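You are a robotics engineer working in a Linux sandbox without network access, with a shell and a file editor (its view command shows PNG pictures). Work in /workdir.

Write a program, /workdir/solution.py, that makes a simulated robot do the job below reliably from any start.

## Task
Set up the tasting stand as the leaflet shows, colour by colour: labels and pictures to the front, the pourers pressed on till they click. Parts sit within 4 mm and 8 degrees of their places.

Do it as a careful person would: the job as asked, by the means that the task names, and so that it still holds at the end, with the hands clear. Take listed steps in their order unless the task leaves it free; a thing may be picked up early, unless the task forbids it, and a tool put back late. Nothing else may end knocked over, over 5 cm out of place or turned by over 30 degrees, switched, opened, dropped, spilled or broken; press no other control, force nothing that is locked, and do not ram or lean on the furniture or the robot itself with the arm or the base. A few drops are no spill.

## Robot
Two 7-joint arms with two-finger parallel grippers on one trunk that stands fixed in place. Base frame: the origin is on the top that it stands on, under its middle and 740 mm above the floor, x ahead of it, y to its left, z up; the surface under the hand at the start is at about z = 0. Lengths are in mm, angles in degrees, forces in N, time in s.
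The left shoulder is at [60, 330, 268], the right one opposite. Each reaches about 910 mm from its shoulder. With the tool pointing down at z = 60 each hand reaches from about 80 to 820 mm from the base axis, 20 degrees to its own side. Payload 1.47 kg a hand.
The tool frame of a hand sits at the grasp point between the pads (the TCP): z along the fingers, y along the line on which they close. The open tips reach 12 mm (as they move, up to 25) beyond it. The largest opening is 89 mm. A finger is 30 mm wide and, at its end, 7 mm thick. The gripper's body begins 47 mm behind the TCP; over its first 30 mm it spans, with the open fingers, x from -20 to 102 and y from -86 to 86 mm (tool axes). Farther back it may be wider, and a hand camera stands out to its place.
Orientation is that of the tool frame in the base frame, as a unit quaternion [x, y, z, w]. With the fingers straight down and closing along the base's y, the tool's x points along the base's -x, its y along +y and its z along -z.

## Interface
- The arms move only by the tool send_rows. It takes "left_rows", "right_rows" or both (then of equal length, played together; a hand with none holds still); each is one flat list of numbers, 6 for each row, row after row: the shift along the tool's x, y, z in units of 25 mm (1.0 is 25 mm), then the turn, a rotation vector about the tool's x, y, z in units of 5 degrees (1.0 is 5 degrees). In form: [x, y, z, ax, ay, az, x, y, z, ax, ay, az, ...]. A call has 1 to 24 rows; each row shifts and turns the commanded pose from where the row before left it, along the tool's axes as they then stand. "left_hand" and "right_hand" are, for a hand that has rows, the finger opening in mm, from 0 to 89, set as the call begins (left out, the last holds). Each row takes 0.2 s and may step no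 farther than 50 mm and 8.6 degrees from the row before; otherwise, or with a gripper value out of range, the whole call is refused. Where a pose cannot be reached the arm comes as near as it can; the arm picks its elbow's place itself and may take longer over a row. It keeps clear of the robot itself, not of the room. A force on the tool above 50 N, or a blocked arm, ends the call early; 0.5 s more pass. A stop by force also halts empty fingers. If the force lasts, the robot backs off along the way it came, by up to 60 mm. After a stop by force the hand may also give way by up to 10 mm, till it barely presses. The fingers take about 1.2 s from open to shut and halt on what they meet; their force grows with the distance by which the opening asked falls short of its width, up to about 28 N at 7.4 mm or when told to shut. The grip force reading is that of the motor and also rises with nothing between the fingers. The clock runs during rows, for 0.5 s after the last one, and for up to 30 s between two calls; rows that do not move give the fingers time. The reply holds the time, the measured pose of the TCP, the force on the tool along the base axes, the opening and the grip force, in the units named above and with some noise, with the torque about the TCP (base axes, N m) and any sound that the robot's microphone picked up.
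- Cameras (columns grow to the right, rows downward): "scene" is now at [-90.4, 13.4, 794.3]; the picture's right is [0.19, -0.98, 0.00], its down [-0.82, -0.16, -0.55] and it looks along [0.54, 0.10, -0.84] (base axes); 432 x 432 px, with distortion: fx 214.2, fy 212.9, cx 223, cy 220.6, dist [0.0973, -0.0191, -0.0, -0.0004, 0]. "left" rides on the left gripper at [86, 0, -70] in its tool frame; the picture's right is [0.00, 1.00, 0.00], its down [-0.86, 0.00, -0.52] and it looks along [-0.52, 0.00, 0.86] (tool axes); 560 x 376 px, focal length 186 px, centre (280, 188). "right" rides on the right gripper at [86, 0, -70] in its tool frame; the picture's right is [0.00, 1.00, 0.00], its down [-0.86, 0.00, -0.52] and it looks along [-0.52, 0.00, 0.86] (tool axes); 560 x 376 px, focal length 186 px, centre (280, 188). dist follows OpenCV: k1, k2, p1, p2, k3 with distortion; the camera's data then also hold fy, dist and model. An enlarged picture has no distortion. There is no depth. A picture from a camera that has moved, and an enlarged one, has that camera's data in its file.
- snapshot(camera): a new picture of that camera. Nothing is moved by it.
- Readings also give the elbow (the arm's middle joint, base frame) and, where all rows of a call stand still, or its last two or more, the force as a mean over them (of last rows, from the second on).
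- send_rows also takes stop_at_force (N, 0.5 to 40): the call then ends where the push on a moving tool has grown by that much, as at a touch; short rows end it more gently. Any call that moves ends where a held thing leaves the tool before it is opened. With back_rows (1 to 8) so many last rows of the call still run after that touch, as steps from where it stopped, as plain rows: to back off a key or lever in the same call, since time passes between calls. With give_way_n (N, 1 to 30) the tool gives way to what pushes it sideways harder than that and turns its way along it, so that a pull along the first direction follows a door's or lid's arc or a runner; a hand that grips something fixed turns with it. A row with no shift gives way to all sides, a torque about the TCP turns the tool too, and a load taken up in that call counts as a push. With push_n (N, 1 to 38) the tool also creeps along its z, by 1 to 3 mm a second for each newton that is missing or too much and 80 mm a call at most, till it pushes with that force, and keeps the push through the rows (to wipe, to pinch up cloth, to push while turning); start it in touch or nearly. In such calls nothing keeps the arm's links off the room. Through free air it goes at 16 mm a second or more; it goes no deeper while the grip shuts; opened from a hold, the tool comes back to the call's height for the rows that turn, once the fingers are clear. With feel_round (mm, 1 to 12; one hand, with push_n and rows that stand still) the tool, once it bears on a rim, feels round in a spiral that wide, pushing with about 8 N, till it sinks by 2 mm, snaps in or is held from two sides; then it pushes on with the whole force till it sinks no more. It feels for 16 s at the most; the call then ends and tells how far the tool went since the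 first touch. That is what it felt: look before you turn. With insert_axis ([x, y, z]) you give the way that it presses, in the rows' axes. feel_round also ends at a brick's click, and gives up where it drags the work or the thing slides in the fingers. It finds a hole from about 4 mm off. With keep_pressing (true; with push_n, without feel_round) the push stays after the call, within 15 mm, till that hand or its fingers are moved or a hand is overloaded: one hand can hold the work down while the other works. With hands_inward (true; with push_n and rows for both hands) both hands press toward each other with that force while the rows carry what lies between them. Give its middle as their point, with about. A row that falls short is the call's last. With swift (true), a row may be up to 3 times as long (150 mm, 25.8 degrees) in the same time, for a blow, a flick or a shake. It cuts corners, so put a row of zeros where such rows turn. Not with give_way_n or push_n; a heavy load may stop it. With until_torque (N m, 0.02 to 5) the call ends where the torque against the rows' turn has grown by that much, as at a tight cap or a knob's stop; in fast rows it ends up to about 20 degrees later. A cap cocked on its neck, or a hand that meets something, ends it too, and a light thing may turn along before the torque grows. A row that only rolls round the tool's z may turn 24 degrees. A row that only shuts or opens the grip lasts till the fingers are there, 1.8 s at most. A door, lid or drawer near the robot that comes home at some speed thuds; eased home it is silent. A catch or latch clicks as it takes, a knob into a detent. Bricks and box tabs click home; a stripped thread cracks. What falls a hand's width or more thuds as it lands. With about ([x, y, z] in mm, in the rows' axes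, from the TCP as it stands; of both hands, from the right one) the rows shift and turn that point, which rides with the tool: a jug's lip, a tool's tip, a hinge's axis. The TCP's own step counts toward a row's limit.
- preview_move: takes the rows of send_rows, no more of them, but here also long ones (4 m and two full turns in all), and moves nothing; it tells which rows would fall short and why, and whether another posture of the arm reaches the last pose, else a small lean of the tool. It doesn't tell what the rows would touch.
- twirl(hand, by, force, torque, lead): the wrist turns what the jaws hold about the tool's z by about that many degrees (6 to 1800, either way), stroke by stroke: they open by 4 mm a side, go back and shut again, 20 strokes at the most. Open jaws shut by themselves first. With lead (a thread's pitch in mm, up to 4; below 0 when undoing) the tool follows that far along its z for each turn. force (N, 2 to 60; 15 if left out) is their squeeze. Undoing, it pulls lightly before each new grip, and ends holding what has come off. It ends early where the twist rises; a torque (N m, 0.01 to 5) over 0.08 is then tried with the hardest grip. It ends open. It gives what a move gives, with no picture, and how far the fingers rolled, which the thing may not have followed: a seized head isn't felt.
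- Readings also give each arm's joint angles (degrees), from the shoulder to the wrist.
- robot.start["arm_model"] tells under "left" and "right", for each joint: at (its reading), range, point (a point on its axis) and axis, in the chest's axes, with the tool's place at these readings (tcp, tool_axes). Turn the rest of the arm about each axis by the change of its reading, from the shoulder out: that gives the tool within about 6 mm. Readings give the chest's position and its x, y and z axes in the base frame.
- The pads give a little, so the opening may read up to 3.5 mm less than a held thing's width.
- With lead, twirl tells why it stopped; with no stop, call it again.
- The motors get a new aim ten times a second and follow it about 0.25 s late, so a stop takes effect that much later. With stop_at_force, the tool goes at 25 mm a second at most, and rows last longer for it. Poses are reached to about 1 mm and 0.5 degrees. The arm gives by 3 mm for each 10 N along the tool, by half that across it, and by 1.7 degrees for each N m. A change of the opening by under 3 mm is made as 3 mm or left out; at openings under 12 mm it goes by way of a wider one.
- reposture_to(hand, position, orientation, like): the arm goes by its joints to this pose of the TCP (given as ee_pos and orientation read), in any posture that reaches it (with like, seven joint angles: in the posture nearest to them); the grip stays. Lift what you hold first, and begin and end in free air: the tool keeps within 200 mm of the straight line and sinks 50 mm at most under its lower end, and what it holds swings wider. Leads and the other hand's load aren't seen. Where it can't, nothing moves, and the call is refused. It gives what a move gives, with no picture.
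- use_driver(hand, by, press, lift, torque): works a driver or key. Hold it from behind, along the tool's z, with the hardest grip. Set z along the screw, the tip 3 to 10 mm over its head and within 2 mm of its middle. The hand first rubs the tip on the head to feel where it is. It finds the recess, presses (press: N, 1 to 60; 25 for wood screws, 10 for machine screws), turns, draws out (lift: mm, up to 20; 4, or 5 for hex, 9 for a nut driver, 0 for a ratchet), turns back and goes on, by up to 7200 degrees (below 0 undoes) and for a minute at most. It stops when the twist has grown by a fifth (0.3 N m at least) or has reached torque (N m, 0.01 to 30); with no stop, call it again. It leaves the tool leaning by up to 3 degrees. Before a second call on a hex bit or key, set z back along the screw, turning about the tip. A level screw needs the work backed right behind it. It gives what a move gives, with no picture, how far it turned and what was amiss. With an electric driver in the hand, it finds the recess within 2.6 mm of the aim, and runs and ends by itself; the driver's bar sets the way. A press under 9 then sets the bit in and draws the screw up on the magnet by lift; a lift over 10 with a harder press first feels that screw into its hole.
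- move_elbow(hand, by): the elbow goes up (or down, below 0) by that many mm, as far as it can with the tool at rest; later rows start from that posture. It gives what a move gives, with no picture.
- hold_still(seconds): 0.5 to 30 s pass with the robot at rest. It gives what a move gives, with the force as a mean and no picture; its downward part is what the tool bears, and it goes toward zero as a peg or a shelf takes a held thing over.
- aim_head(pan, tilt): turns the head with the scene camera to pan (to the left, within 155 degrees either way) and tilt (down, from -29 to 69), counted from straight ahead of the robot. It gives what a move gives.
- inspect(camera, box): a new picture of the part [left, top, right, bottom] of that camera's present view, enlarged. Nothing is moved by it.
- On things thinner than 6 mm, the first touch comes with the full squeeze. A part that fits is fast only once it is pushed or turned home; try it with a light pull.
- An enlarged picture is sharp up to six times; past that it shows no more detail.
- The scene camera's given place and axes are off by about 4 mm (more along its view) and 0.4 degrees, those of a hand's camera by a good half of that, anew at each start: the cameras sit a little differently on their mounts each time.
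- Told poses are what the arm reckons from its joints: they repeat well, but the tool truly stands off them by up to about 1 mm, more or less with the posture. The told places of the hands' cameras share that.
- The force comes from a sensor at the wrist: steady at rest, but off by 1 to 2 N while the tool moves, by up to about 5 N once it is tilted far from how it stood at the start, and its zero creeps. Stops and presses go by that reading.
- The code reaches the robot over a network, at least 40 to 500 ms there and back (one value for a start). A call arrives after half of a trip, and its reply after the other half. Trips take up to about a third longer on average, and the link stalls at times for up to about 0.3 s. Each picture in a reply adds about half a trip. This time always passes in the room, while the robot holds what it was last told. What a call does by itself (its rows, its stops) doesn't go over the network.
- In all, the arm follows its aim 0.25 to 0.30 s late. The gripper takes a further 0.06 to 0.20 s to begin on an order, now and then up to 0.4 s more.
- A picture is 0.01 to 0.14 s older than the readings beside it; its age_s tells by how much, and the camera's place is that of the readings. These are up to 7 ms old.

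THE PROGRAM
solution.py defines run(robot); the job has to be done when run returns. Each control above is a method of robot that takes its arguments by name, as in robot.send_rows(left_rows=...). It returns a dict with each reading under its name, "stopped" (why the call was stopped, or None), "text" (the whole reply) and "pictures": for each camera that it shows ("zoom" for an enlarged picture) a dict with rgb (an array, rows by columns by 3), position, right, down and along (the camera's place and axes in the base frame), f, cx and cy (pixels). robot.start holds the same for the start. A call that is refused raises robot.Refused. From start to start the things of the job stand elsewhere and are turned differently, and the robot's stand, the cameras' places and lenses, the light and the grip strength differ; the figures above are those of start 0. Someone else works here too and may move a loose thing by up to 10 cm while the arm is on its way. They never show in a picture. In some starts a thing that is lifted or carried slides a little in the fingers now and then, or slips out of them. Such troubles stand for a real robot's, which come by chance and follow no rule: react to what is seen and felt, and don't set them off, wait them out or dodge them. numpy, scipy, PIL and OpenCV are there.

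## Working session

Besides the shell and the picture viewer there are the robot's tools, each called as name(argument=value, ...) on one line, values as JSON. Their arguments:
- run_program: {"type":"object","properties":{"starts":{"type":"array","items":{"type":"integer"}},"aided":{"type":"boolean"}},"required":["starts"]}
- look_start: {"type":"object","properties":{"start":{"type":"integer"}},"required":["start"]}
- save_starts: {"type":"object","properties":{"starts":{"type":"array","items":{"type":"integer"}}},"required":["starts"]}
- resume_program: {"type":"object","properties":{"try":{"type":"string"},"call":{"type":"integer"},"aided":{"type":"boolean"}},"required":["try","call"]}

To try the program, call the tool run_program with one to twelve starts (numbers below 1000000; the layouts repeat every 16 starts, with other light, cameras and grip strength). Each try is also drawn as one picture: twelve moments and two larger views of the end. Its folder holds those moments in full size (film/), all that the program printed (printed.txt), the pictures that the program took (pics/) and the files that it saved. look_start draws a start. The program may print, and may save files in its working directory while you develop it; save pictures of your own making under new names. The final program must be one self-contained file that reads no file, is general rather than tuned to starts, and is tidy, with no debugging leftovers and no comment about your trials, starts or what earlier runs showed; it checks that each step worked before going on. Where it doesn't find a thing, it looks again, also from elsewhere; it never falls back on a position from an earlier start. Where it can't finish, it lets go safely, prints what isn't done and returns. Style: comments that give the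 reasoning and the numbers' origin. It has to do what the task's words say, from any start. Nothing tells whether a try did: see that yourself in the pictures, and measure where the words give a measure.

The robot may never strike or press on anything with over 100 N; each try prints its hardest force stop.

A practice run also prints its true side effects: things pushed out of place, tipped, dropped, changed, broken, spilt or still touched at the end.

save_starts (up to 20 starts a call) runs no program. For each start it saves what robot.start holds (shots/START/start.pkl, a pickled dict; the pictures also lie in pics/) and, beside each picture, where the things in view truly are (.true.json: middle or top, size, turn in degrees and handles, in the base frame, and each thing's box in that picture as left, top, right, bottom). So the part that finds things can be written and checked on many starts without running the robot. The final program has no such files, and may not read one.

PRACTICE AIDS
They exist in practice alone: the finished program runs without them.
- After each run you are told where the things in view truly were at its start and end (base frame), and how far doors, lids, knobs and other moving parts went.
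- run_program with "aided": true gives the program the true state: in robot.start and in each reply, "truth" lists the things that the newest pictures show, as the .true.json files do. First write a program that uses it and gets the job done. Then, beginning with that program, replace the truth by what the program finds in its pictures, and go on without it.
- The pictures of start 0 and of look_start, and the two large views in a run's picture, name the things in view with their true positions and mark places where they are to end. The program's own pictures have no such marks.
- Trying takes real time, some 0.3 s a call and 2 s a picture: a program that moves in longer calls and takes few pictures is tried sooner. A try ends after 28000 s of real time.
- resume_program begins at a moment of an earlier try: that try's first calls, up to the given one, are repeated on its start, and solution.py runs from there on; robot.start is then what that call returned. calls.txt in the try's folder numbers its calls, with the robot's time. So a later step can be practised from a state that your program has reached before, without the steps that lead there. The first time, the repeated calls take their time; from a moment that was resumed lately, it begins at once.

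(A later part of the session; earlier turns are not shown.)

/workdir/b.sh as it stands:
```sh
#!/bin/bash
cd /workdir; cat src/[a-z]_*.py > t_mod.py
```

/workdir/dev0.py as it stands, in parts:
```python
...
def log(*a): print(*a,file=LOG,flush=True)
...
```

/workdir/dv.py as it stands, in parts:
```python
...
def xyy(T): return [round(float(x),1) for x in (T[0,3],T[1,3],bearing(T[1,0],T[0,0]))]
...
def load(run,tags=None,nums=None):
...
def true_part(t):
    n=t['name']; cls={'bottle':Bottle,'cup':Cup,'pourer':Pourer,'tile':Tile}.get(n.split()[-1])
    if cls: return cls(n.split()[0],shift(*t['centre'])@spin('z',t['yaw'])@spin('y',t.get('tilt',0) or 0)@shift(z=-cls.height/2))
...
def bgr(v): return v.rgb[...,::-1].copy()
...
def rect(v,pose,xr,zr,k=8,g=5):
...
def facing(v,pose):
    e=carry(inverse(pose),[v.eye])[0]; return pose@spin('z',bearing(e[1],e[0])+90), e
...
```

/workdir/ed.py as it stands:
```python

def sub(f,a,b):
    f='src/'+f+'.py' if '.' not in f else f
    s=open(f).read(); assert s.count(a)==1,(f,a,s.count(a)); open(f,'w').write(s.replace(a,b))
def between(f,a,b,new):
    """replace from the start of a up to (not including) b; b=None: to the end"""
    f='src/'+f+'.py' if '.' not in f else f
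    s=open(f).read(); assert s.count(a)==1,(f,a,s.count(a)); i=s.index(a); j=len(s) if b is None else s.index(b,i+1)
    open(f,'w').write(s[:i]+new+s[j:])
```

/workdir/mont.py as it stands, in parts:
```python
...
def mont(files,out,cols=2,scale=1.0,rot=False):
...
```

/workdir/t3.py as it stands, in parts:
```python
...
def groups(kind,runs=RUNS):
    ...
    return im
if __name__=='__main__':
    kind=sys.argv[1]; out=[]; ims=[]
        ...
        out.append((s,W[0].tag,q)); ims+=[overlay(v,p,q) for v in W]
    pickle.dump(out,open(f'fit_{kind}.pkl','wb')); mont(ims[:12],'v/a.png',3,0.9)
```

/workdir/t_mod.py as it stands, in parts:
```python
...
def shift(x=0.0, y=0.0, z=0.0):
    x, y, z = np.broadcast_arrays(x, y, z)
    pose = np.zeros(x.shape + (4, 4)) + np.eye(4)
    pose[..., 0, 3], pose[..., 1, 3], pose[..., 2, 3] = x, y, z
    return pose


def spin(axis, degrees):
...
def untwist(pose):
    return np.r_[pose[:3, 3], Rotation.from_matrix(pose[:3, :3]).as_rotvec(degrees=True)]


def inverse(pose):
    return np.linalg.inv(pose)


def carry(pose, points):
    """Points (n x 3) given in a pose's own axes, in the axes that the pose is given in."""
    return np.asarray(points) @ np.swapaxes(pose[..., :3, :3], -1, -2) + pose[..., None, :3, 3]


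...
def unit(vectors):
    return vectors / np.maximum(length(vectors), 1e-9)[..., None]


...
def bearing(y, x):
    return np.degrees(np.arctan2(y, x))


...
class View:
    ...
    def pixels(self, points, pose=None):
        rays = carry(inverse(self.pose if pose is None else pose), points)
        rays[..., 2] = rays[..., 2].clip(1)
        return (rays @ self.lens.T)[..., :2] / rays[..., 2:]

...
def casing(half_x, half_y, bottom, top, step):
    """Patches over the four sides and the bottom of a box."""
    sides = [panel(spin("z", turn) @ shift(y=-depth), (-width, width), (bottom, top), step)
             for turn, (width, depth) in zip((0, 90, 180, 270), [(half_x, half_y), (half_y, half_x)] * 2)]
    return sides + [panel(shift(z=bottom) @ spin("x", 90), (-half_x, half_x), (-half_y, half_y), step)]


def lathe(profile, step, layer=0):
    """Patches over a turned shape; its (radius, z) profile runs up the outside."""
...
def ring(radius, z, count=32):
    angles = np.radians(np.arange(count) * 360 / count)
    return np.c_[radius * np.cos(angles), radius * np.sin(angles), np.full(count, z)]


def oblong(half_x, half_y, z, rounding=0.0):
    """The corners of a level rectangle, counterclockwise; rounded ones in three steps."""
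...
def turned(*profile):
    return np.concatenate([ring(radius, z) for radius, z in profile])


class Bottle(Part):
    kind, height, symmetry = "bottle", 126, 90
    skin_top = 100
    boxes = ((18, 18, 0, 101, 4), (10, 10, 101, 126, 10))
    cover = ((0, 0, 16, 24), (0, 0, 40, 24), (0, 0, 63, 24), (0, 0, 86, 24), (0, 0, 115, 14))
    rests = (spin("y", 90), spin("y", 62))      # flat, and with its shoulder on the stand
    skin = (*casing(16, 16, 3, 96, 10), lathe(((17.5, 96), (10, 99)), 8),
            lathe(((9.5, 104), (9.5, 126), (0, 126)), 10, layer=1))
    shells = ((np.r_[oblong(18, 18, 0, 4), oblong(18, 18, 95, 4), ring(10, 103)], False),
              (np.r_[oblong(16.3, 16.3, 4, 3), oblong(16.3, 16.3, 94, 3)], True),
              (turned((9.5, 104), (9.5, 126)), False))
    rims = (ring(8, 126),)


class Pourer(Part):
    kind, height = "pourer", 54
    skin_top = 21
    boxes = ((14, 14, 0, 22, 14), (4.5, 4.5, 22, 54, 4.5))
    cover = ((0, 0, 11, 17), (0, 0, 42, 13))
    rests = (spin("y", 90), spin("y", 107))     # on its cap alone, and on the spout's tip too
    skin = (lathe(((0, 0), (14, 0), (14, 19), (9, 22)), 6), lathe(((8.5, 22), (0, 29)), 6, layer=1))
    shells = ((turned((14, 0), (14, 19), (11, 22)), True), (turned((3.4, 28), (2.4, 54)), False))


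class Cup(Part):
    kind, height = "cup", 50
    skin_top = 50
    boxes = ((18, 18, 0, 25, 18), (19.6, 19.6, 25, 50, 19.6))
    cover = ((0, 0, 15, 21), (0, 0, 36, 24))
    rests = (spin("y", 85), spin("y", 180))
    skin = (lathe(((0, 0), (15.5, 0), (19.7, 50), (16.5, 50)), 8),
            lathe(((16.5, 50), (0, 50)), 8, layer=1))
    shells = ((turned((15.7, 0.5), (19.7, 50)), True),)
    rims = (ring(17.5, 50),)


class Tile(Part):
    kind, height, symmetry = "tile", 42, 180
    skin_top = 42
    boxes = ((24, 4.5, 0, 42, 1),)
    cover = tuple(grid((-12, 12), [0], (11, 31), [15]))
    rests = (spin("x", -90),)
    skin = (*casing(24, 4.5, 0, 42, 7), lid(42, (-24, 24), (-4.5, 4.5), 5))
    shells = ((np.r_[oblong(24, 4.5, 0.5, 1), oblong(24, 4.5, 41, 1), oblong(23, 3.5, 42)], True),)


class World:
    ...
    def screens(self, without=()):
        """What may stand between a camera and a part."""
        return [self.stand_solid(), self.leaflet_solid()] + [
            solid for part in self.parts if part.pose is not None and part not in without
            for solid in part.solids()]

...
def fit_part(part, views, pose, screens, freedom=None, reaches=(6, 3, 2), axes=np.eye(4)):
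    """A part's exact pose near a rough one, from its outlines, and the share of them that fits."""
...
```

View /workdir/v/a.png

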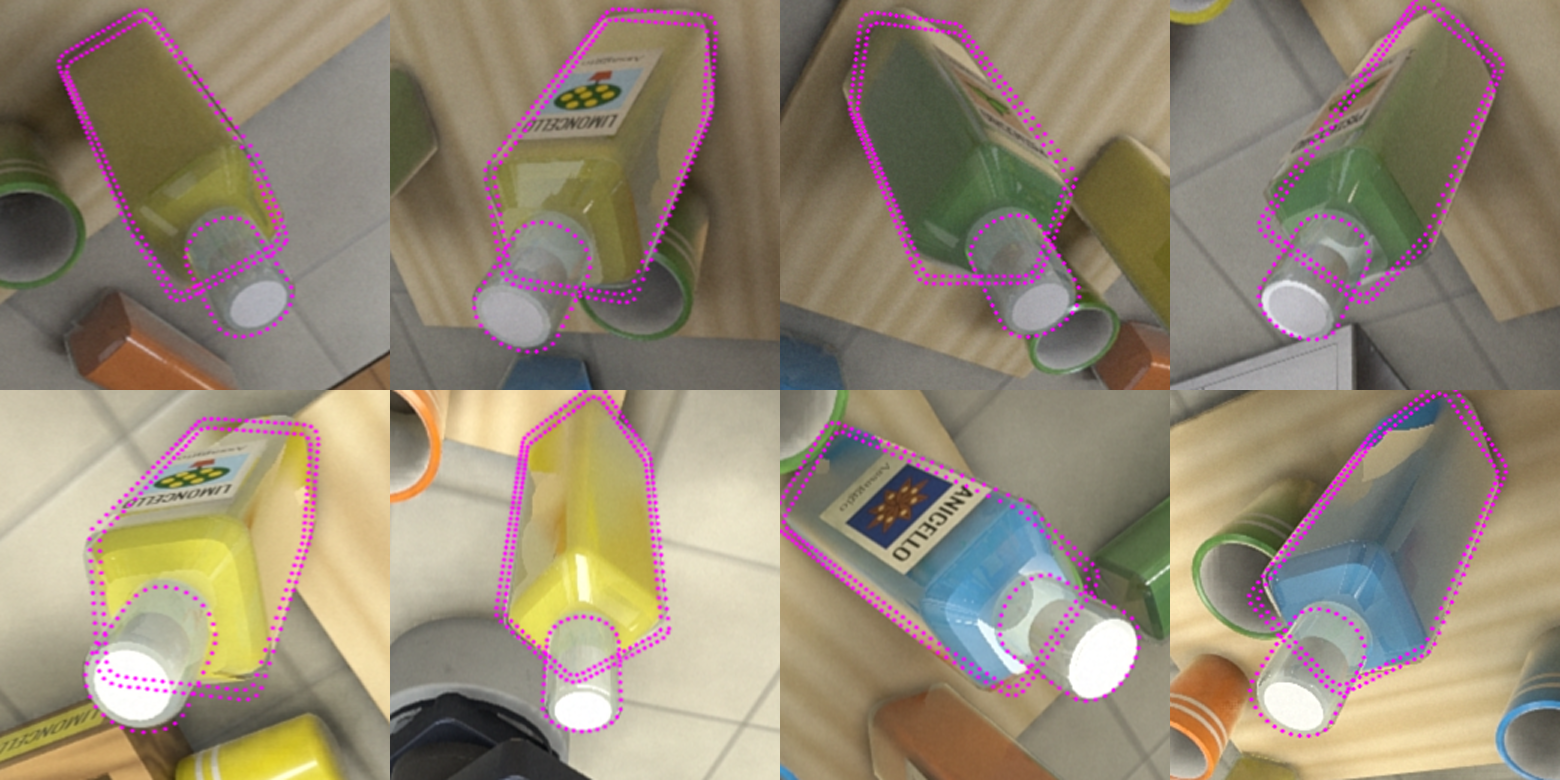

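```bash
cd /workdir && cat > t4.py <<'EOF'
from t3 import *
fits={(s,t):q for s,t,q in pickle.load(open('fit_bottle.pkl','rb'))}
def edges(v,pose,xr,zr,k=8):
    x=np.arange(xr[0],xr[1],1/k); z=np.arange(zr[1],zr[0],-1/k); X,Z=np.meshgrid(x,z)
    q=v.pixels(carry(pose,np.stack([X,0*X,Z],-1).reshape(-1,3))).reshape(*X.shape,2).astype('f4')
    c=np.log(v.rgb.astype('f4')+4); g=np.sqrt((cv2.Sobel(c,-1,1,0)**2+cv2.Sobel(c,-1,0,1)**2).sum(2))/8
    return cv2.remap(g/(g+0.06),q,None,cv2.INTER_CUBIC)
def show(E,xr,zr,k=8):
    E=np.mean(E,0); im=cv2.cvtColor(np.uint8(255*((E-E.min())/np.ptp(E))),cv2.COLOR_GRAY2BGR)
    for a in range(-200,200,5):
        for b in range(-200,200,5): cv2.circle(im,(int((a-xr[0])*k),int((zr[1]-b)*k)),1,(0,0,255) if a%10==0 and b%10==0 else (255,200,0),-1)
        if a%10==0: cv2.putText(im,str(a),(2,int((zr[1]-a)*k)+4),0,0.4,(0,255,255))
    return im
if __name__=='__main__':
  top={z:[] for z in (0,90,93,96,99,126)}; side=[]
  for s,W,w,t in groups('bottle'):
    q=fits[s,W[0].tag]
    if t['tilt']==0:
        q=shift(q[0,3],q[1,3],9)@spin('z',t['yaw'])
        for v in W:
            for z in top:
                for r in range(4): top[z].append(edges(v,q@spin('z',90*r)@shift(z=z)@spin('x',-90),(-24,24),(-24,24)))
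    else:
        for v in W:
            e=carry(inverse(q),[v.eye])[0]; a=bearing(e[1],e[0]); a0=round(a/90)*90
            f=q@spin('z',a0+90); side.append(edges(v,facing(v,q)[0],(-30,30),(-8,136)))
  T=[show(top[z],(-24,24),(-24,24)) for z in top]
  cv2.imwrite('v/a.png',np.hstack([np.vstack(T[:3]),np.vstack(T[3:]),show(side,(-30,30),(-8,136))]))
EOF
python3 t4.py
```

```text
(no output)
```

View /workdir/v/a.png

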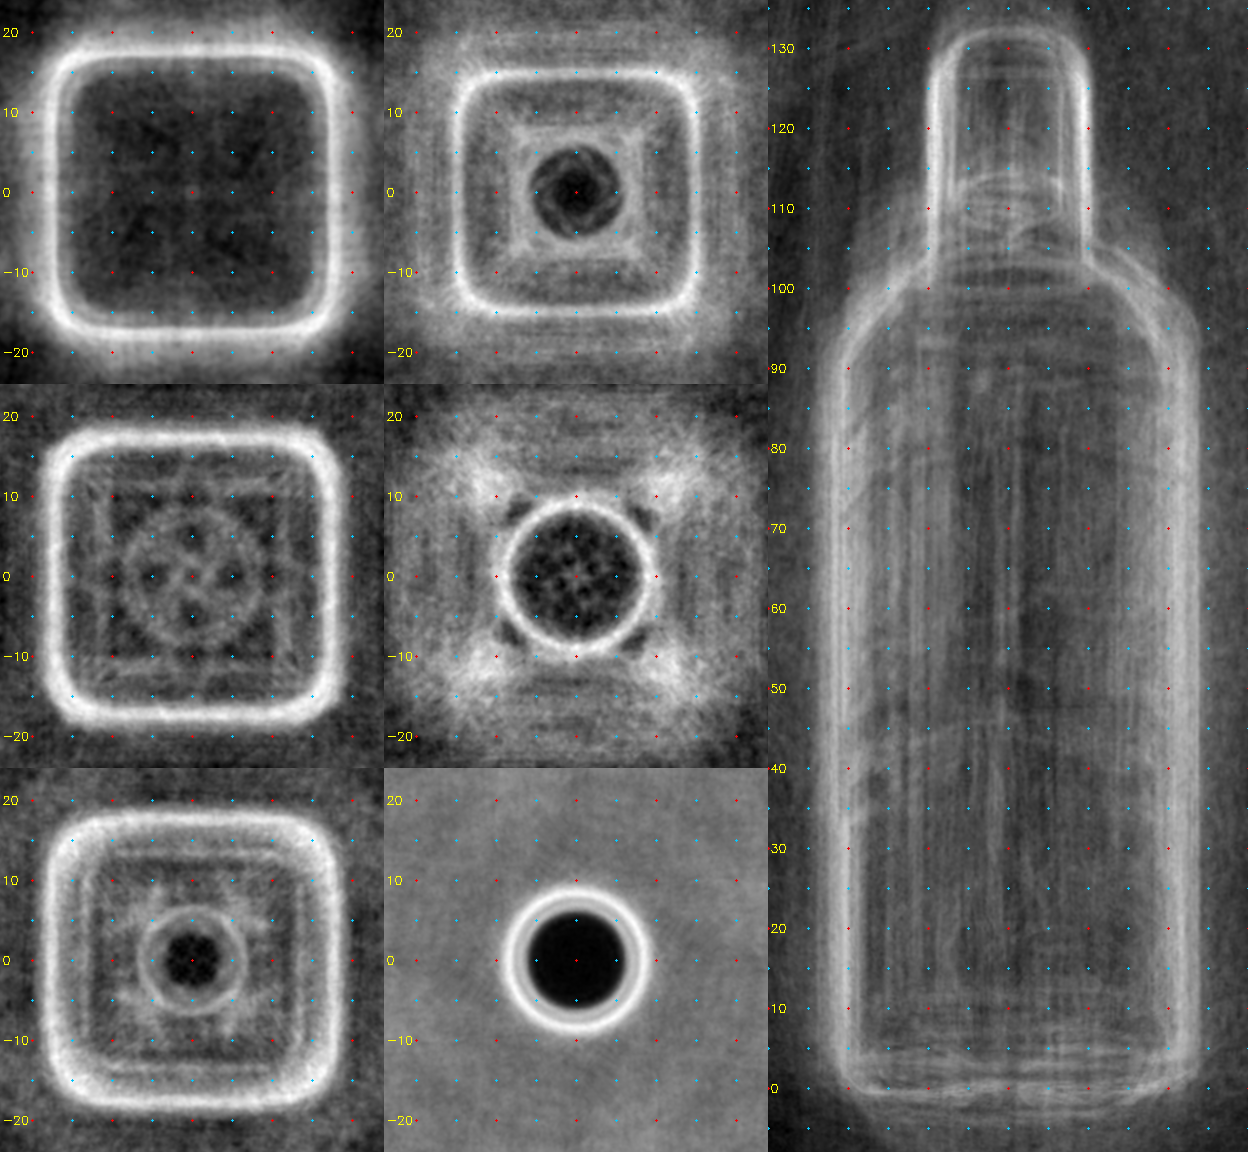

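```bash
cd /workdir && for k in cup pourer tile; do python3 t3.py $k | awk '{printf "%s | ", $0} NR%2==0{print ""}' | sed 's/  */ /g'; echo; done
cat > t5.py <<'EOF'
from t3 import *
kind=sys.argv[1]
fits={(s,t):q for s,t,q in pickle.load(open(f'fit_{kind}.pkl','rb'))}
D=[]
for s,W,w,t in groups(kind):
    q=fits[s,W[0].tag]; p=true_part(t)
    if t['tilt']==0: q=shift(*t['centre'][:2],9)@spin('z',t['yaw'])
    D.append([p,W,q,w.screens(),t])
if kind=='bottle':
    P=dict(h=17.8,r=5,z0=.5,z1=90,r2=10,z2=102,lh=16.3,lr=4,l0=4,l1=89,l2r=9,l2=99,nr=9.3,n0=102,n1=125.5,cr=6.8,sh=17,sr=5,sz=90)
    def put(h,r,z0,z1,r2,z2,lh,lr,l0,l1,l2r,l2,nr,n0,n1,cr,sh,sr,sz):
        Bottle.shells=((np.r_[oblong(h,h,z0,r),oblong(h,h,z1,r),ring(r2,z2)],False),(np.r_[oblong(lh,lh,l0,lr),oblong(lh,lh,l1,lr),ring(l2r,l2)],True),(turned((nr,n0),(nr,n1)),False))
        Bottle.rims=(ring(cr,126),oblong(sh,sh,sz,sr))
if kind=='cup':
    P=dict(r0=15.7,z0=.5,r1=19.7,z1=49,r2=18.7,ri=16.5,zi=49.5)
    def put(r0,z0,r1,z1,r2,ri,zi):
        Cup.shells=((turned((r0,z0),(r1,z1),(r2,50)),True),); Cup.rims=(ring(ri,zi),)
if kind=='pourer':
    P=dict(r0=14,r1=14,z1=19,r2=11,z2=22,s0=3.4,s1=2.4,sz=54,ri=8.5,zi=22)
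    def put(r0,r1,z1,r2,z2,s0,s1,sz,ri,zi):
        Pourer.shells=((turned((r0,0),(r1,z1),(r2,z2)),True),(turned((s0,28),(s1,sz)),False)); Pourer.rims=(ring(ri,zi),)
if kind=='tile':
    P=dict(x=24,y=4.5,r=1,z0=.5,c=1,cy=1,top=42)
    def put(x,y,r,z0,c,cy,top):
        Tile.shells=((np.r_[oblong(x,y,z0,max(r,.01)),oblong(x,y,top-c,max(r,.01)),oblong(x-c,y-cy,top)],True),)
def ev(P,keep=False):
    put(**P); S=[]
    for d in D:
        q,f=fit_part(d[0],d[1],d[2],d[3],reaches=(4,2) if keep else (1.5,)); S.append(f)
        if keep: d[2]=q
    return np.mean(S)
for st in (1,.5,.25):
    ev(P,1); best=ev(P)
    for k in P:
        for sg in (1,-1):
            n=0
            while n<3:
                Q={**P,k:P[k]+sg*st}; f=ev(Q)
                if f<=best+3e-4: break
                P,best=Q,f; n+=1
            if n: break
ev(P,1); print(kind,P,round(best,3))
E=np.array([carry(d[2],[(0,0,d[0].height/2)])[0]-d[4]['centre'] for d in D]); print('median',np.median(E,0).round(2),'std',E.std(0).round(2))
if D[0][0].symmetry: print([round((xyy(d[2])[2]-d[4]['yaw']+45)%90-45,1) for d in D if d[4]['tilt']==0])
EOF
export OMP_NUM_THREADS=1; (python3 t5.py bottle > /tmp/b.txt &  for k in cup pourer tile; do python3 t5.py $k; done; wait; cat /tmp/b.txt)
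```

```text
2 green cup 0 0 [-0.1 0.2 0.3] 0.63/1.00 0.12/-0.01 | 3 yellow cup 0 0 [-0.4 -0.4 -0.1] 0.64/1.00 0.18/0.19 | 
3 orange cup 85 85 [-1.6 -0.4 0. ] 0.56/1.00 0.24/0.71 | 3 green cup 0 0 [-0.3 -0.1 -0.2] 0.65/1.00 0.09/0.33 | 
5 yellow cup 0 0 [-0.2 0. -0.1] 0.68/1.00 0.24/0.32 | 5 green cup 0 0 [ 0.2 0.4 -0.2] 0.65/1.00 0.18/0.16 | 
5 blue cup 85 86 [-0.6 -0.6 -0.1] 0.74/1.00 0.42/0.85 | 5 orange cup 86 85 [-1. 0.6 -1. ] 0.74/1.00 0.42/0.85 | 
6 yellow cup 0 0 [ 0.3 -0.1 0.4] 0.67/1.00 0.19/0.31 | 6 orange cup 0 0 [-0. -1.1 0.3] 0.64/1.00 0.25/0.19 | 
6 green cup 0 0 [ 0.1 -0.5 0.2] 0.71/1.00 0.17/-0.34 | 6 blue cup 85 86 [ 0.8 -0.3 0.1] 0.70/1.00 0.50/0.81 | 
9 yellow cup 0 0 [-1.2 -0.3 -0.4] 0.68/1.00 0.22/0.18 | 9 orange cup 85 86 [-0.2 -0.7 0.4] 0.67/1.00 0.45/0.80 | 
9 green cup 0 0 [-0.6 0.1 0. ] 0.64/1.00 0.15/0.05 | 9 blue cup 0 0 [-0.4 0.4 0.4] 0.60/1.00 0.21/-0.04 | 
10 yellow cup 85 84 [ 0.1 -0.8 0.3] 0.76/1.00 0.47/0.83 | 10 blue cup 0 0 [ 0.2 -0.4 0.3] 0.66/1.00 0.17/0.04 | 
10 green cup 0 0 [-0. 0.1 0.1] 0.70/1.00 0.28/-0.48 | 15 orange cup 0 0 [-0.3 -0.4 0. ] 0.65/1.00 0.17/0.13 | 
15 green cup 0 0 [-0.3 -0.1 0.2] 0.66/1.00 0.21/0.03 | 
2 black pourer 0 0 [-0.3 -0.3 0. ] 0.67/1.00 0.30/0.73 | 2 black pourer 107 108 [-0.2 0.2 -1.2] 0.67/1.00 0.40/0.73 | 
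2 black pourer 0 0 [ 0.3 -0.1 -0.2] 0.71/1.00 0.31/0.73 | 0 black pourer 0 0 [-0.7 -0.5 0. ] 0.55/1.00 0.25/0.76 | 
0 black pourer 0 0 [ 0.1 -1.5 0.1] 0.53/1.00 0.25/0.72 | 0 black pourer 0 0 [-0.4 -0.8 0. ] 0.56/1.00 0.26/0.71 | 
3 black pourer 0 0 [ 0.5 0.6 -0. ] 0.70/1.00 0.33/0.65 | 3 black pourer 0 0 [ 0.8 -0.1 0.3] 0.62/1.00 0.33/0.77 | 
3 black pourer 90 90 [ 0.6 -0.4 0. ] 0.74/1.00 0.43/0.91 | 5 black pourer 0 0 [-0.4 -0.4 -0.1] 0.62/1.00 0.32/0.76 | 
5 black pourer 90 89 [ 0.4 -0.5 -0.2] 0.74/0.98 0.35/0.84 | 5 black pourer 0 0 [-0.1 -0.1 -0. ] 0.60/1.00 0.27/0.74 | 
6 black pourer 90 89 [ 0.3 0.4 -0.4] 0.71/1.00 0.39/0.94 | 6 black pourer 0 0 [-0.2 0.3 -0.3] 0.58/1.00 0.33/0.75 | 
6 black pourer 90 89 [ 0.8 0. -0.5] 0.64/1.00 0.45/0.92 | 6 black pourer 0 0 [-0.3 0.3 -0.1] 0.58/1.00 0.30/0.81 | 
9 black pourer 0 0 [ 0. -1.1 -0.4] 0.65/1.00 0.28/0.68 | 9 black pourer 90 101 [-0.5 -1.8 -3. ] 0.57/0.97 0.41/0.88 | 
10 black pourer 0 0 [-0.5 -0.4 0.1] 0.62/1.00 0.31/0.64 | 10 black pourer 108 109 [-0.1 0.4 -0.7] 0.74/1.00 0.28/0.86 | 
15 black pourer 0 0 [ 3.8 -1.4 0.7] 0.50/0.99 0.36/0.87 | 15 black pourer 0 0 [ 4.1 -2.6 -0.2] 0.50/0.80 0.23/1.00 | 

2 yellow tile 0 0 [ 0.1 -0. -0.6] yaw -1.2 0.55/1.00 0.28/0.56 | 2 green tile 0 0 [-0.1 -0. -0.6] yaw -1.0 0.45/1.00 0.24/0.32 | 
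0 yellow tile 0 0 [-0.5 -1.8 -0.9] yaw 1.0 0.44/1.00 0.10/0.36 | 0 blue tile 0 0 [-0.3 -0.5 -0.2] yaw 0.6 0.53/1.00 0.07/0.37 | 
3 yellow tile 0 0 [ 0.8 -0.1 -0.1] yaw 1.2 0.47/1.00 0.31/0.42 | 3 orange tile 0 0 [ 2.4 -1.6 0.2] yaw 6.2 0.22/1.00 0.26/0.35 | 
3 green tile 0 0 [ 0.2 -0.8 -0.7] yaw 0.3 0.48/1.00 0.24/0.30 | 3 blue tile 0 0 [-0.3 -0. -1.2] yaw 0.0 0.43/1.00 0.08/0.33 | 
5 orange tile 0 0 [ 0.3 0.6 -0.4] yaw 1.6 0.44/1.00 0.14/0.28 | 5 blue tile 0 0 [ 0.1 0. -0.2] yaw 0.6 0.47/1.00 0.05/0.27 | 
5 yellow tile 0 0 [-0.5 -0.2 -0.4] yaw 1.2 0.58/1.00 0.14/0.20 | 5 green tile 0 0 [-0.5 0. -0.5] yaw 1.6 0.44/1.00 0.20/0.49 | 
6 yellow tile 0 0 [ 0.3 -1. -0.3] yaw 1.2 0.57/1.00 0.22/0.47 | 6 orange tile 0 0 [ 0.8 0. -0.3] yaw 1.1 0.40/1.00 0.25/0.33 | 
6 blue tile 0 0 [ 0.3 -0.7 -0.5] yaw 0.8 0.49/1.00 0.20/0.29 | 9 yellow tile 0 0 [-0.1 -0. -0.4] yaw 0.6 0.54/1.00 0.14/0.40 | 
9 green tile 0 0 [ 0.1 -1.1 -1. ] yaw 0.1 0.45/1.00 0.10/0.32 | 10 orange tile 0 0 [-0.3 -0.3 -0. ] yaw -0.6 0.43/1.00 0.19/0.31 | 
10 green tile 0 0 [-0.6 0.7 -0.5] yaw -1.0 0.47/1.00 0.28/0.37 | 10 blue tile 0 0 [-0.6 0.3 0. ] yaw -0.7 0.50/1.00 0.28/0.40 | 
15 yellow tile 0 0 [ 3. -1.3 0.6] yaw 1.7 0.40/1.00 0.19/0.33 | 15 blue tile 0 0 [ 2.8 -0.3 1.3] yaw 1.8 0.39/1.00 0.21/0.33 | 

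cup {'r0': 11.2, 'z0': 0.25, 'r1': 19.95, 'z1': 48.75, 'r2': 16.95, 'ri': 17.25, 'zi': 48.75} 0.786
median [-0.27 -0.09  1.19] std [0.59 0.63 1.02]
pourer {'r0': 13.5, 'r1': 13.75, 'z1': 18.75, 'r2': 11.25, 'z2': 21.25, 's0': 4.15, 's1': 1.9, 'sz': 53.5, 'ri': 8.75, 'zi': 21.75} 0.741
median [-0.06 -0.2   0.22] std [0.64 0.56 1.31]
tile {'x': 23.5, 'y': 4.0, 'r': 0.75, 'z0': 2.25, 'c': 0.5, 'cy': 1, 'top': 43} 0.579
median [ 0.06 -0.18 -1.24] std [0.79 0.49 0.89]
[0.1, -0.3, -0.1, -0.1, -0.5, -0.8, -0.7, -0.7, 1.1, 0.0, 0.1, 0.3, -0.4, -0.3, -0.5, -0.4, -1.2, 0.1, 0.2, 0.5, 0.2, 0.4]
bottle {'h': 16.8, 'r': 5, 'z0': 0.0, 'z1': 92.0, 'r2': 9.5, 'z2': 101, 'lh': 16.3, 'lr': 3.25, 'l0': 4, 'l1': 92.25, 'l2r': 9, 'l2': 101, 'nr': 9.3, 'n0': 100, 'n1': 125.5, 'cr': 8.3, 'sh': 17, 'sr': 6.25, 'sz': 90} 0.661
median [-0.31 -0.23 -0.37] std [0.5  0.49 0.43]
[-0.8, 1.2, -0.7, 0.6, 0.0, 0.1, -3.2, -0.4, 0.4, 1.1, 1.0, -0.4, -4.7, -0.7]
```

```bash
cd /workdir && cat > t6.py <<'EOF'
from t4 import *
fits={(s,t):q for s,t,q in pickle.load(open('fit_cup.pkl','rb'))}
ims=[]
for s,W,w,t in groups('cup'):
    q=fits[s,W[0].tag]
    if t['tilt']>50:
        for v in W:
            f,e=facing(v,q)
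            if abs(e[2]-20)<70: ims.append(rect(v,f,(-26,26),(-8,58),6)); print(s,e.round())
ims=ims[:5]
fits={(s,t):q for s,t,q in pickle.load(open('fit_tile.pkl','rb'))}
for s,W,w,t in groups('tile',(3,5)):
    q=fits[s,W[0].tag]; v=W[s==3]; e=carry(inverse(q),[v.eye])[0]
    if e[1]>0: q=q@spin('z',180)
    ims.append(rect(v,q@shift(y=-4.5),(-26,26),(-8,58),6))
mont(ims,'v/a.png',5)
c=pickle.load(open('cal.pkl','rb'))
print([untwist(x).round(1) for x in c[15]['seats']],[(v.side,v.tag) for v in load(RUNS[15],['survey','stand'])])
EOF
python3 t6.py
```

```text
3 [128. -80.  77.]
3 [130.  90.  48.]
5 [129. -96.  26.]
5 [-131.   91.   55.]
5 [-131.  -91.   54.]
6 [-138.   52.  -37.]
10 [-147.  -63.   36.]
10 [-133.   88.   13.]
[array([ 0.7, -1.3, -1.6, -0. ,  0.1,  0.2]), array([0., 0., 0., 0., 0., 0.])] [('left', 'survey'), ('left', 'survey'), ('left', 'survey'), ('left', 'survey'), ('left', 'survey'), ('left', 'survey'), ('left', 'stand'), ('left', 'stand'), ('left', 'stand')]
```

View /workdir/v/a.png

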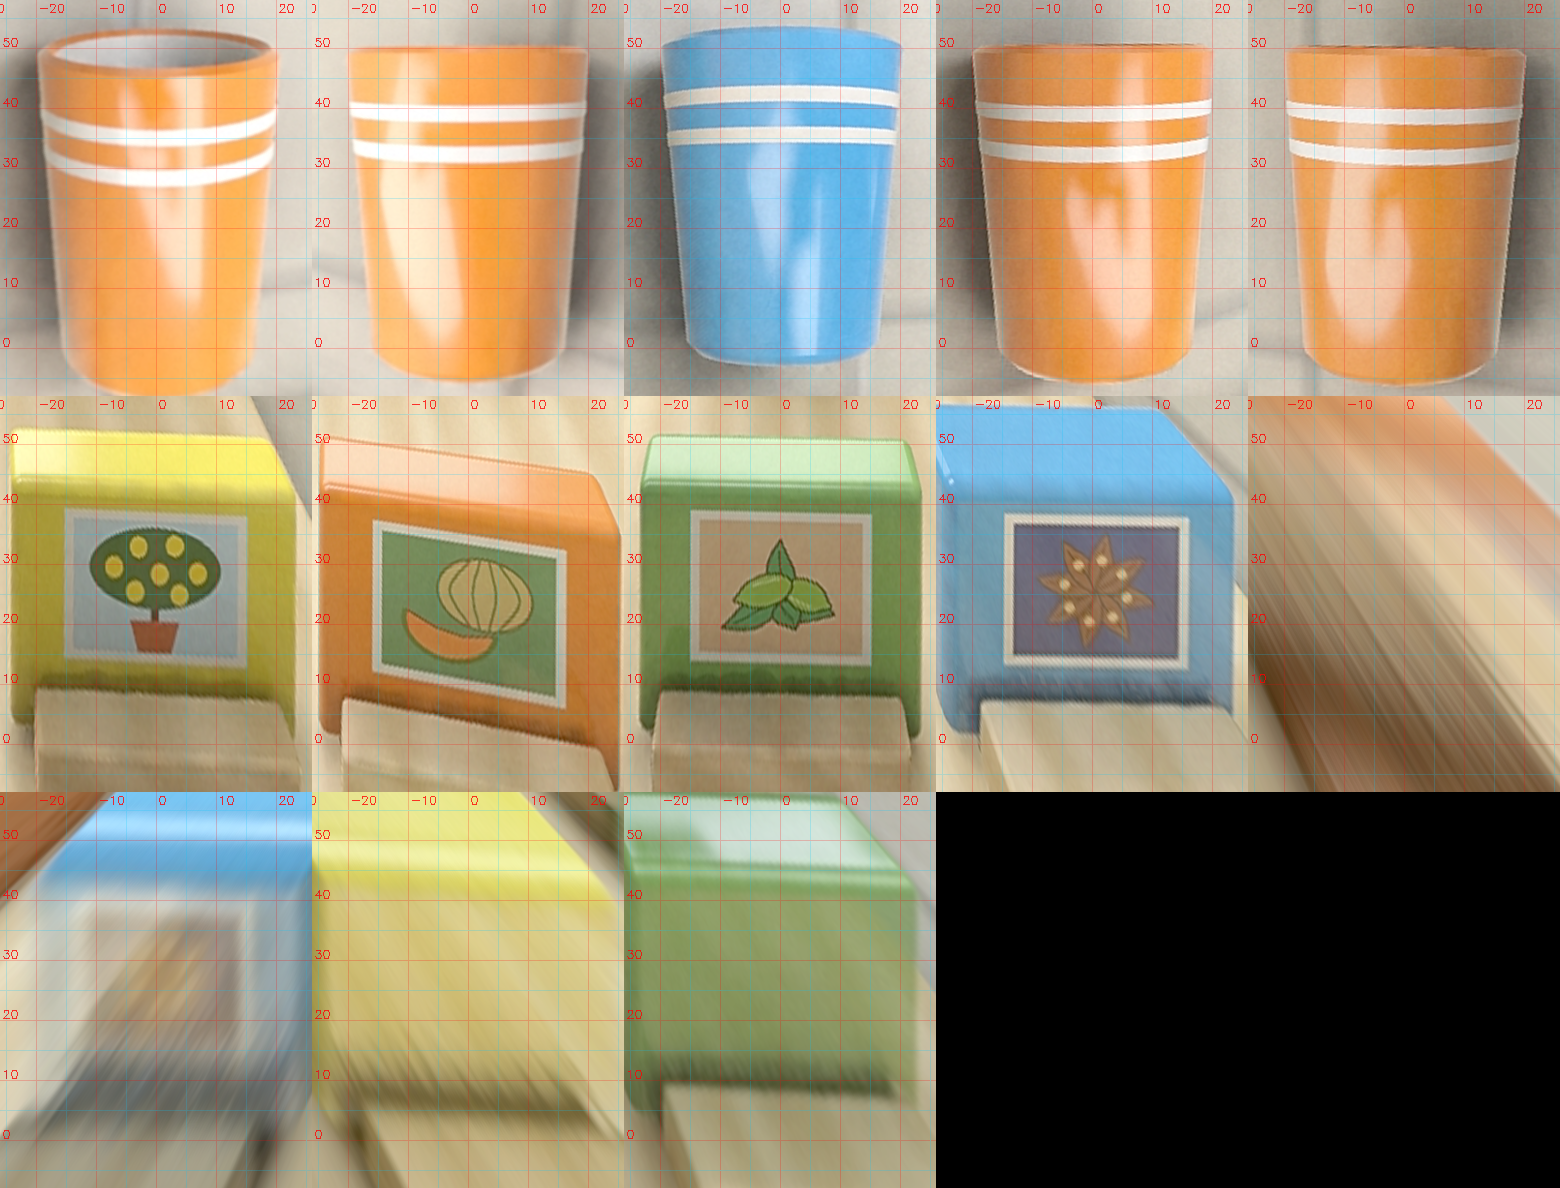

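```bash
cd /workdir && python3 - <<'EOF'
from ed import *
between('d_world','    skin = (*casing(16, 16, 3, 96','\n\nclass Pourer','''    skin = (*casing(16, 16, 3, 92, 10), lathe(((17.5, 92), (9, 100)), 8),
            lathe(((9.3, 104), (9.3, 126), (0, 126)), 10, layer=1))
    shells = ((np.r_[oblong(17.3, 17.3, 0, 5), oblong(17.3, 17.3, 92, 5), ring(9.5, 101)], False),
              (np.r_[oblong(16.3, 16.3, 4, 3.5), oblong(16.3, 16.3, 92, 3.5), ring(9, 101)], True),
              (turned((9.3, 100), (9.3, 125.5)), False))
    rims = (ring(8.3, 126), oblong(17, 17, 90, 6))
''')
sub('d_world','boxes = ((18, 18, 0, 101, 4), (10, 10, 101, 126, 10))','boxes = ((18, 18, 0, 98, 4), (10, 10, 98, 126, 10))')
sub('d_world',"shells = ((turned((14, 0), (14, 19), (11, 22)), True), (turned((3.4, 28), (2.4, 54)), False))",
"""shells = ((turned((13.7, 0), (13.8, 19), (11.2, 21.5)), True),
              (turned((4, 28), (2, 53.7)), False))
    rims = (ring(8.7, 22),)""")
sub('d_world',"""turned((15.7, 0.5), (19.7, 50)), True),)
    rims = (ring(17.5, 50),)""","""turned((15.9, 0.3), (19.9, 49.3), (19, 50)), True),)
    rims = (ring(17.2, 49.7),)""")
sub('d_world',"shells = ((np.r_[oblong(24, 4.5, 0.5, 1), oblong(24, 4.5, 41, 1), oblong(23, 3.5, 42)], True),)",
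"""shells = ((np.r_[oblong(22.8, 3.3, 0), oblong(23.9, 4.4, 1.2, 1.5),
                     oblong(23.9, 4.4, 40.8, 1.5), oblong(22.8, 3.3, 42)], True),)""")
EOF
./b.sh; export OMP_NUM_THREADS=1; python3 t3.py bottle | awk '{printf "%s | ", $0} NR%2==0{print ""}' | sed 's/  */ /g;s/ bottle//g' &
python3 t3.py tile | awk '{printf "%s | ", $0} NR%2==0{print ""}' | sed 's/  */ /g' | grep "3 orange"; wait
cat > t6.py <<'EOF'
from t4 import *
ims=[]
for kind,half,xr,zr in (('bottle',18,(-18,18),(34,96)),):
  fits={(s,t):q for s,t,q in pickle.load(open(f'fit_{kind}.pkl','rb'))}
  for s,W,w,t in groups(kind):
    q=fits[s,W[0].tag]
    for v in W:
        for a in range(0,360,90):
            f=q@spin('z',a)@shift(y=-half); e=carry(inverse(f@shift(z=65)),[v.eye])[0]; c=-unit(e)[1]
            if c>0.2:
                x=np.arange(*xr,.5); z=np.arange(zr[1],zr[0],-.5); X,Z=np.meshgrid(x,z)
                im=cv2.remap(bgr(v),v.pixels(carry(f,np.stack([X,0*X,Z],-1))).astype('f4'),None,cv2.INTER_CUBIC)
                cv2.putText(im,'%.2f'%c,(2,120),0,0.35,(255,0,255)); ims.append(im)
mont(ims,'v/a.png',21)
EOF
python3 t6.py
```

```text
3 yellow tile 0 0 [ 0.7 -0. 0.3] yaw 0.2 0.56/1.00 0.30/0.46 | 3 orange tile 0 0 [ 0.4 -0.4 -0.2] yaw -0.1 0.36/1.00 0.27/0.54 | 
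2 yellow 0 0 [-0.5 -0.2 -0.2] yaw -1.6 0.61/0.91 0.27/0.76 | 2 orange 0 0 [ 0.7 -0.1 -8.5] yaw -2.0 0.35/0.99 0.15/0.67 | 
2 green 90 90 [-0.9 0.5 -0.4] 0.62/1.00 0.46/0.97 | 2 blue 0 0 [-0.1 0. -0.2] yaw 0.8 0.62/0.98 0.21/0.56 | 
0 yellow 90 90 [ 0.2 -1. -0.6] 0.67/1.00 0.44/0.99 | 0 orange 90 90 [-0.7 0.4 -1.2] 0.69/1.00 0.40/0.96 | 
0 green 0 0 [-0.4 -0.3 -0.3] yaw 0.0 0.63/0.84 0.31/0.68 | 0 blue 90 90 [ 0.1 -0.2 -0.6] 0.67/1.00 0.42/0.96 | 
3 yellow 90 90 [-0.4 0.1 -1. ] 0.61/1.00 0.45/0.99 | 3 orange 0 0 [-0.4 -0.2 -0.6] yaw 1.0 0.53/1.00 0.19/0.61 | 
3 green 0 0 [-0.6 -0.3 -0.3] yaw -0.1 0.57/0.97 0.15/0.79 | 3 blue 90 90 [-0.3 0.2 -1.5] 0.69/1.00 0.40/1.00 | 
5 yellow 90 90 [ 0.2 -0.2 -0.9] 0.62/1.00 0.44/1.00 | 5 orange 63 61 [-2.6 -2.8 2.8] 0.52/1.00 0.32/0.98 | 
5 green 0 0 [ 0.1 -0.3 -0.2] yaw -1.1 0.63/1.00 0.17/0.88 | 5 blue 90 90 [-1. -0.8 -0.3] 0.59/1.00 0.53/0.99 | 
6 yellow 0 0 [ 0. -0.6 -0.4] yaw 0.1 0.56/0.98 0.24/0.92 | 6 orange 90 90 [ 0.7 -1. -0.8] 0.61/1.00 0.41/0.98 | 
6 green 0 0 [-0.5 -0.4 -0.2] yaw 0.3 0.58/0.99 0.23/0.68 | 6 blue 90 89 [-0.8 -0.2 -0.9] 0.66/0.89 0.45/1.00 | 
9 yellow 90 90 [-0.9 -0.6 -1.1] 0.60/1.00 0.37/0.73 | 9 orange 90 90 [ 0.1 -0.2 -0.9] 0.62/1.00 0.39/0.91 | 
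9 green 0 0 [ 0. -0.4 -0.1] yaw 1.0 0.57/0.99 0.26/0.71 | 9 blue 90 90 [-1.2 0.8 -0.1] 0.65/1.00 0.62/0.95 | 
10 yellow 0 0 [-0.6 -0.4 -0.3] yaw 0.5 0.56/0.99 0.23/0.66 | 10 orange 0 0 [-0.2 -0.5 0. ] yaw -0.1 0.58/1.00 0.19/0.59 | 
10 green 90 90 [-0.9 -0.1 -0.2] 0.67/0.97 0.45/1.00 | 10 blue 0 0 [-0.4 0.2 0. ] yaw 0.6 0.63/0.94 0.25/0.45 | 
15 yellow 0 0 [ 0.3 0.1 -0.4] yaw 0.5 0.60/0.99 0.23/0.70 | 15 orange 61 60 [ 1. -0.7 -1.6] 0.60/1.00 0.40/0.76 | 
15 green 90 90 [-0. -0.1 -0.8] 0.66/1.00 0.42/0.98 | 15 blue 90 89 [ 0.3 -0.7 -1.7] 0.65/1.00 0.42/0.96 | 
```

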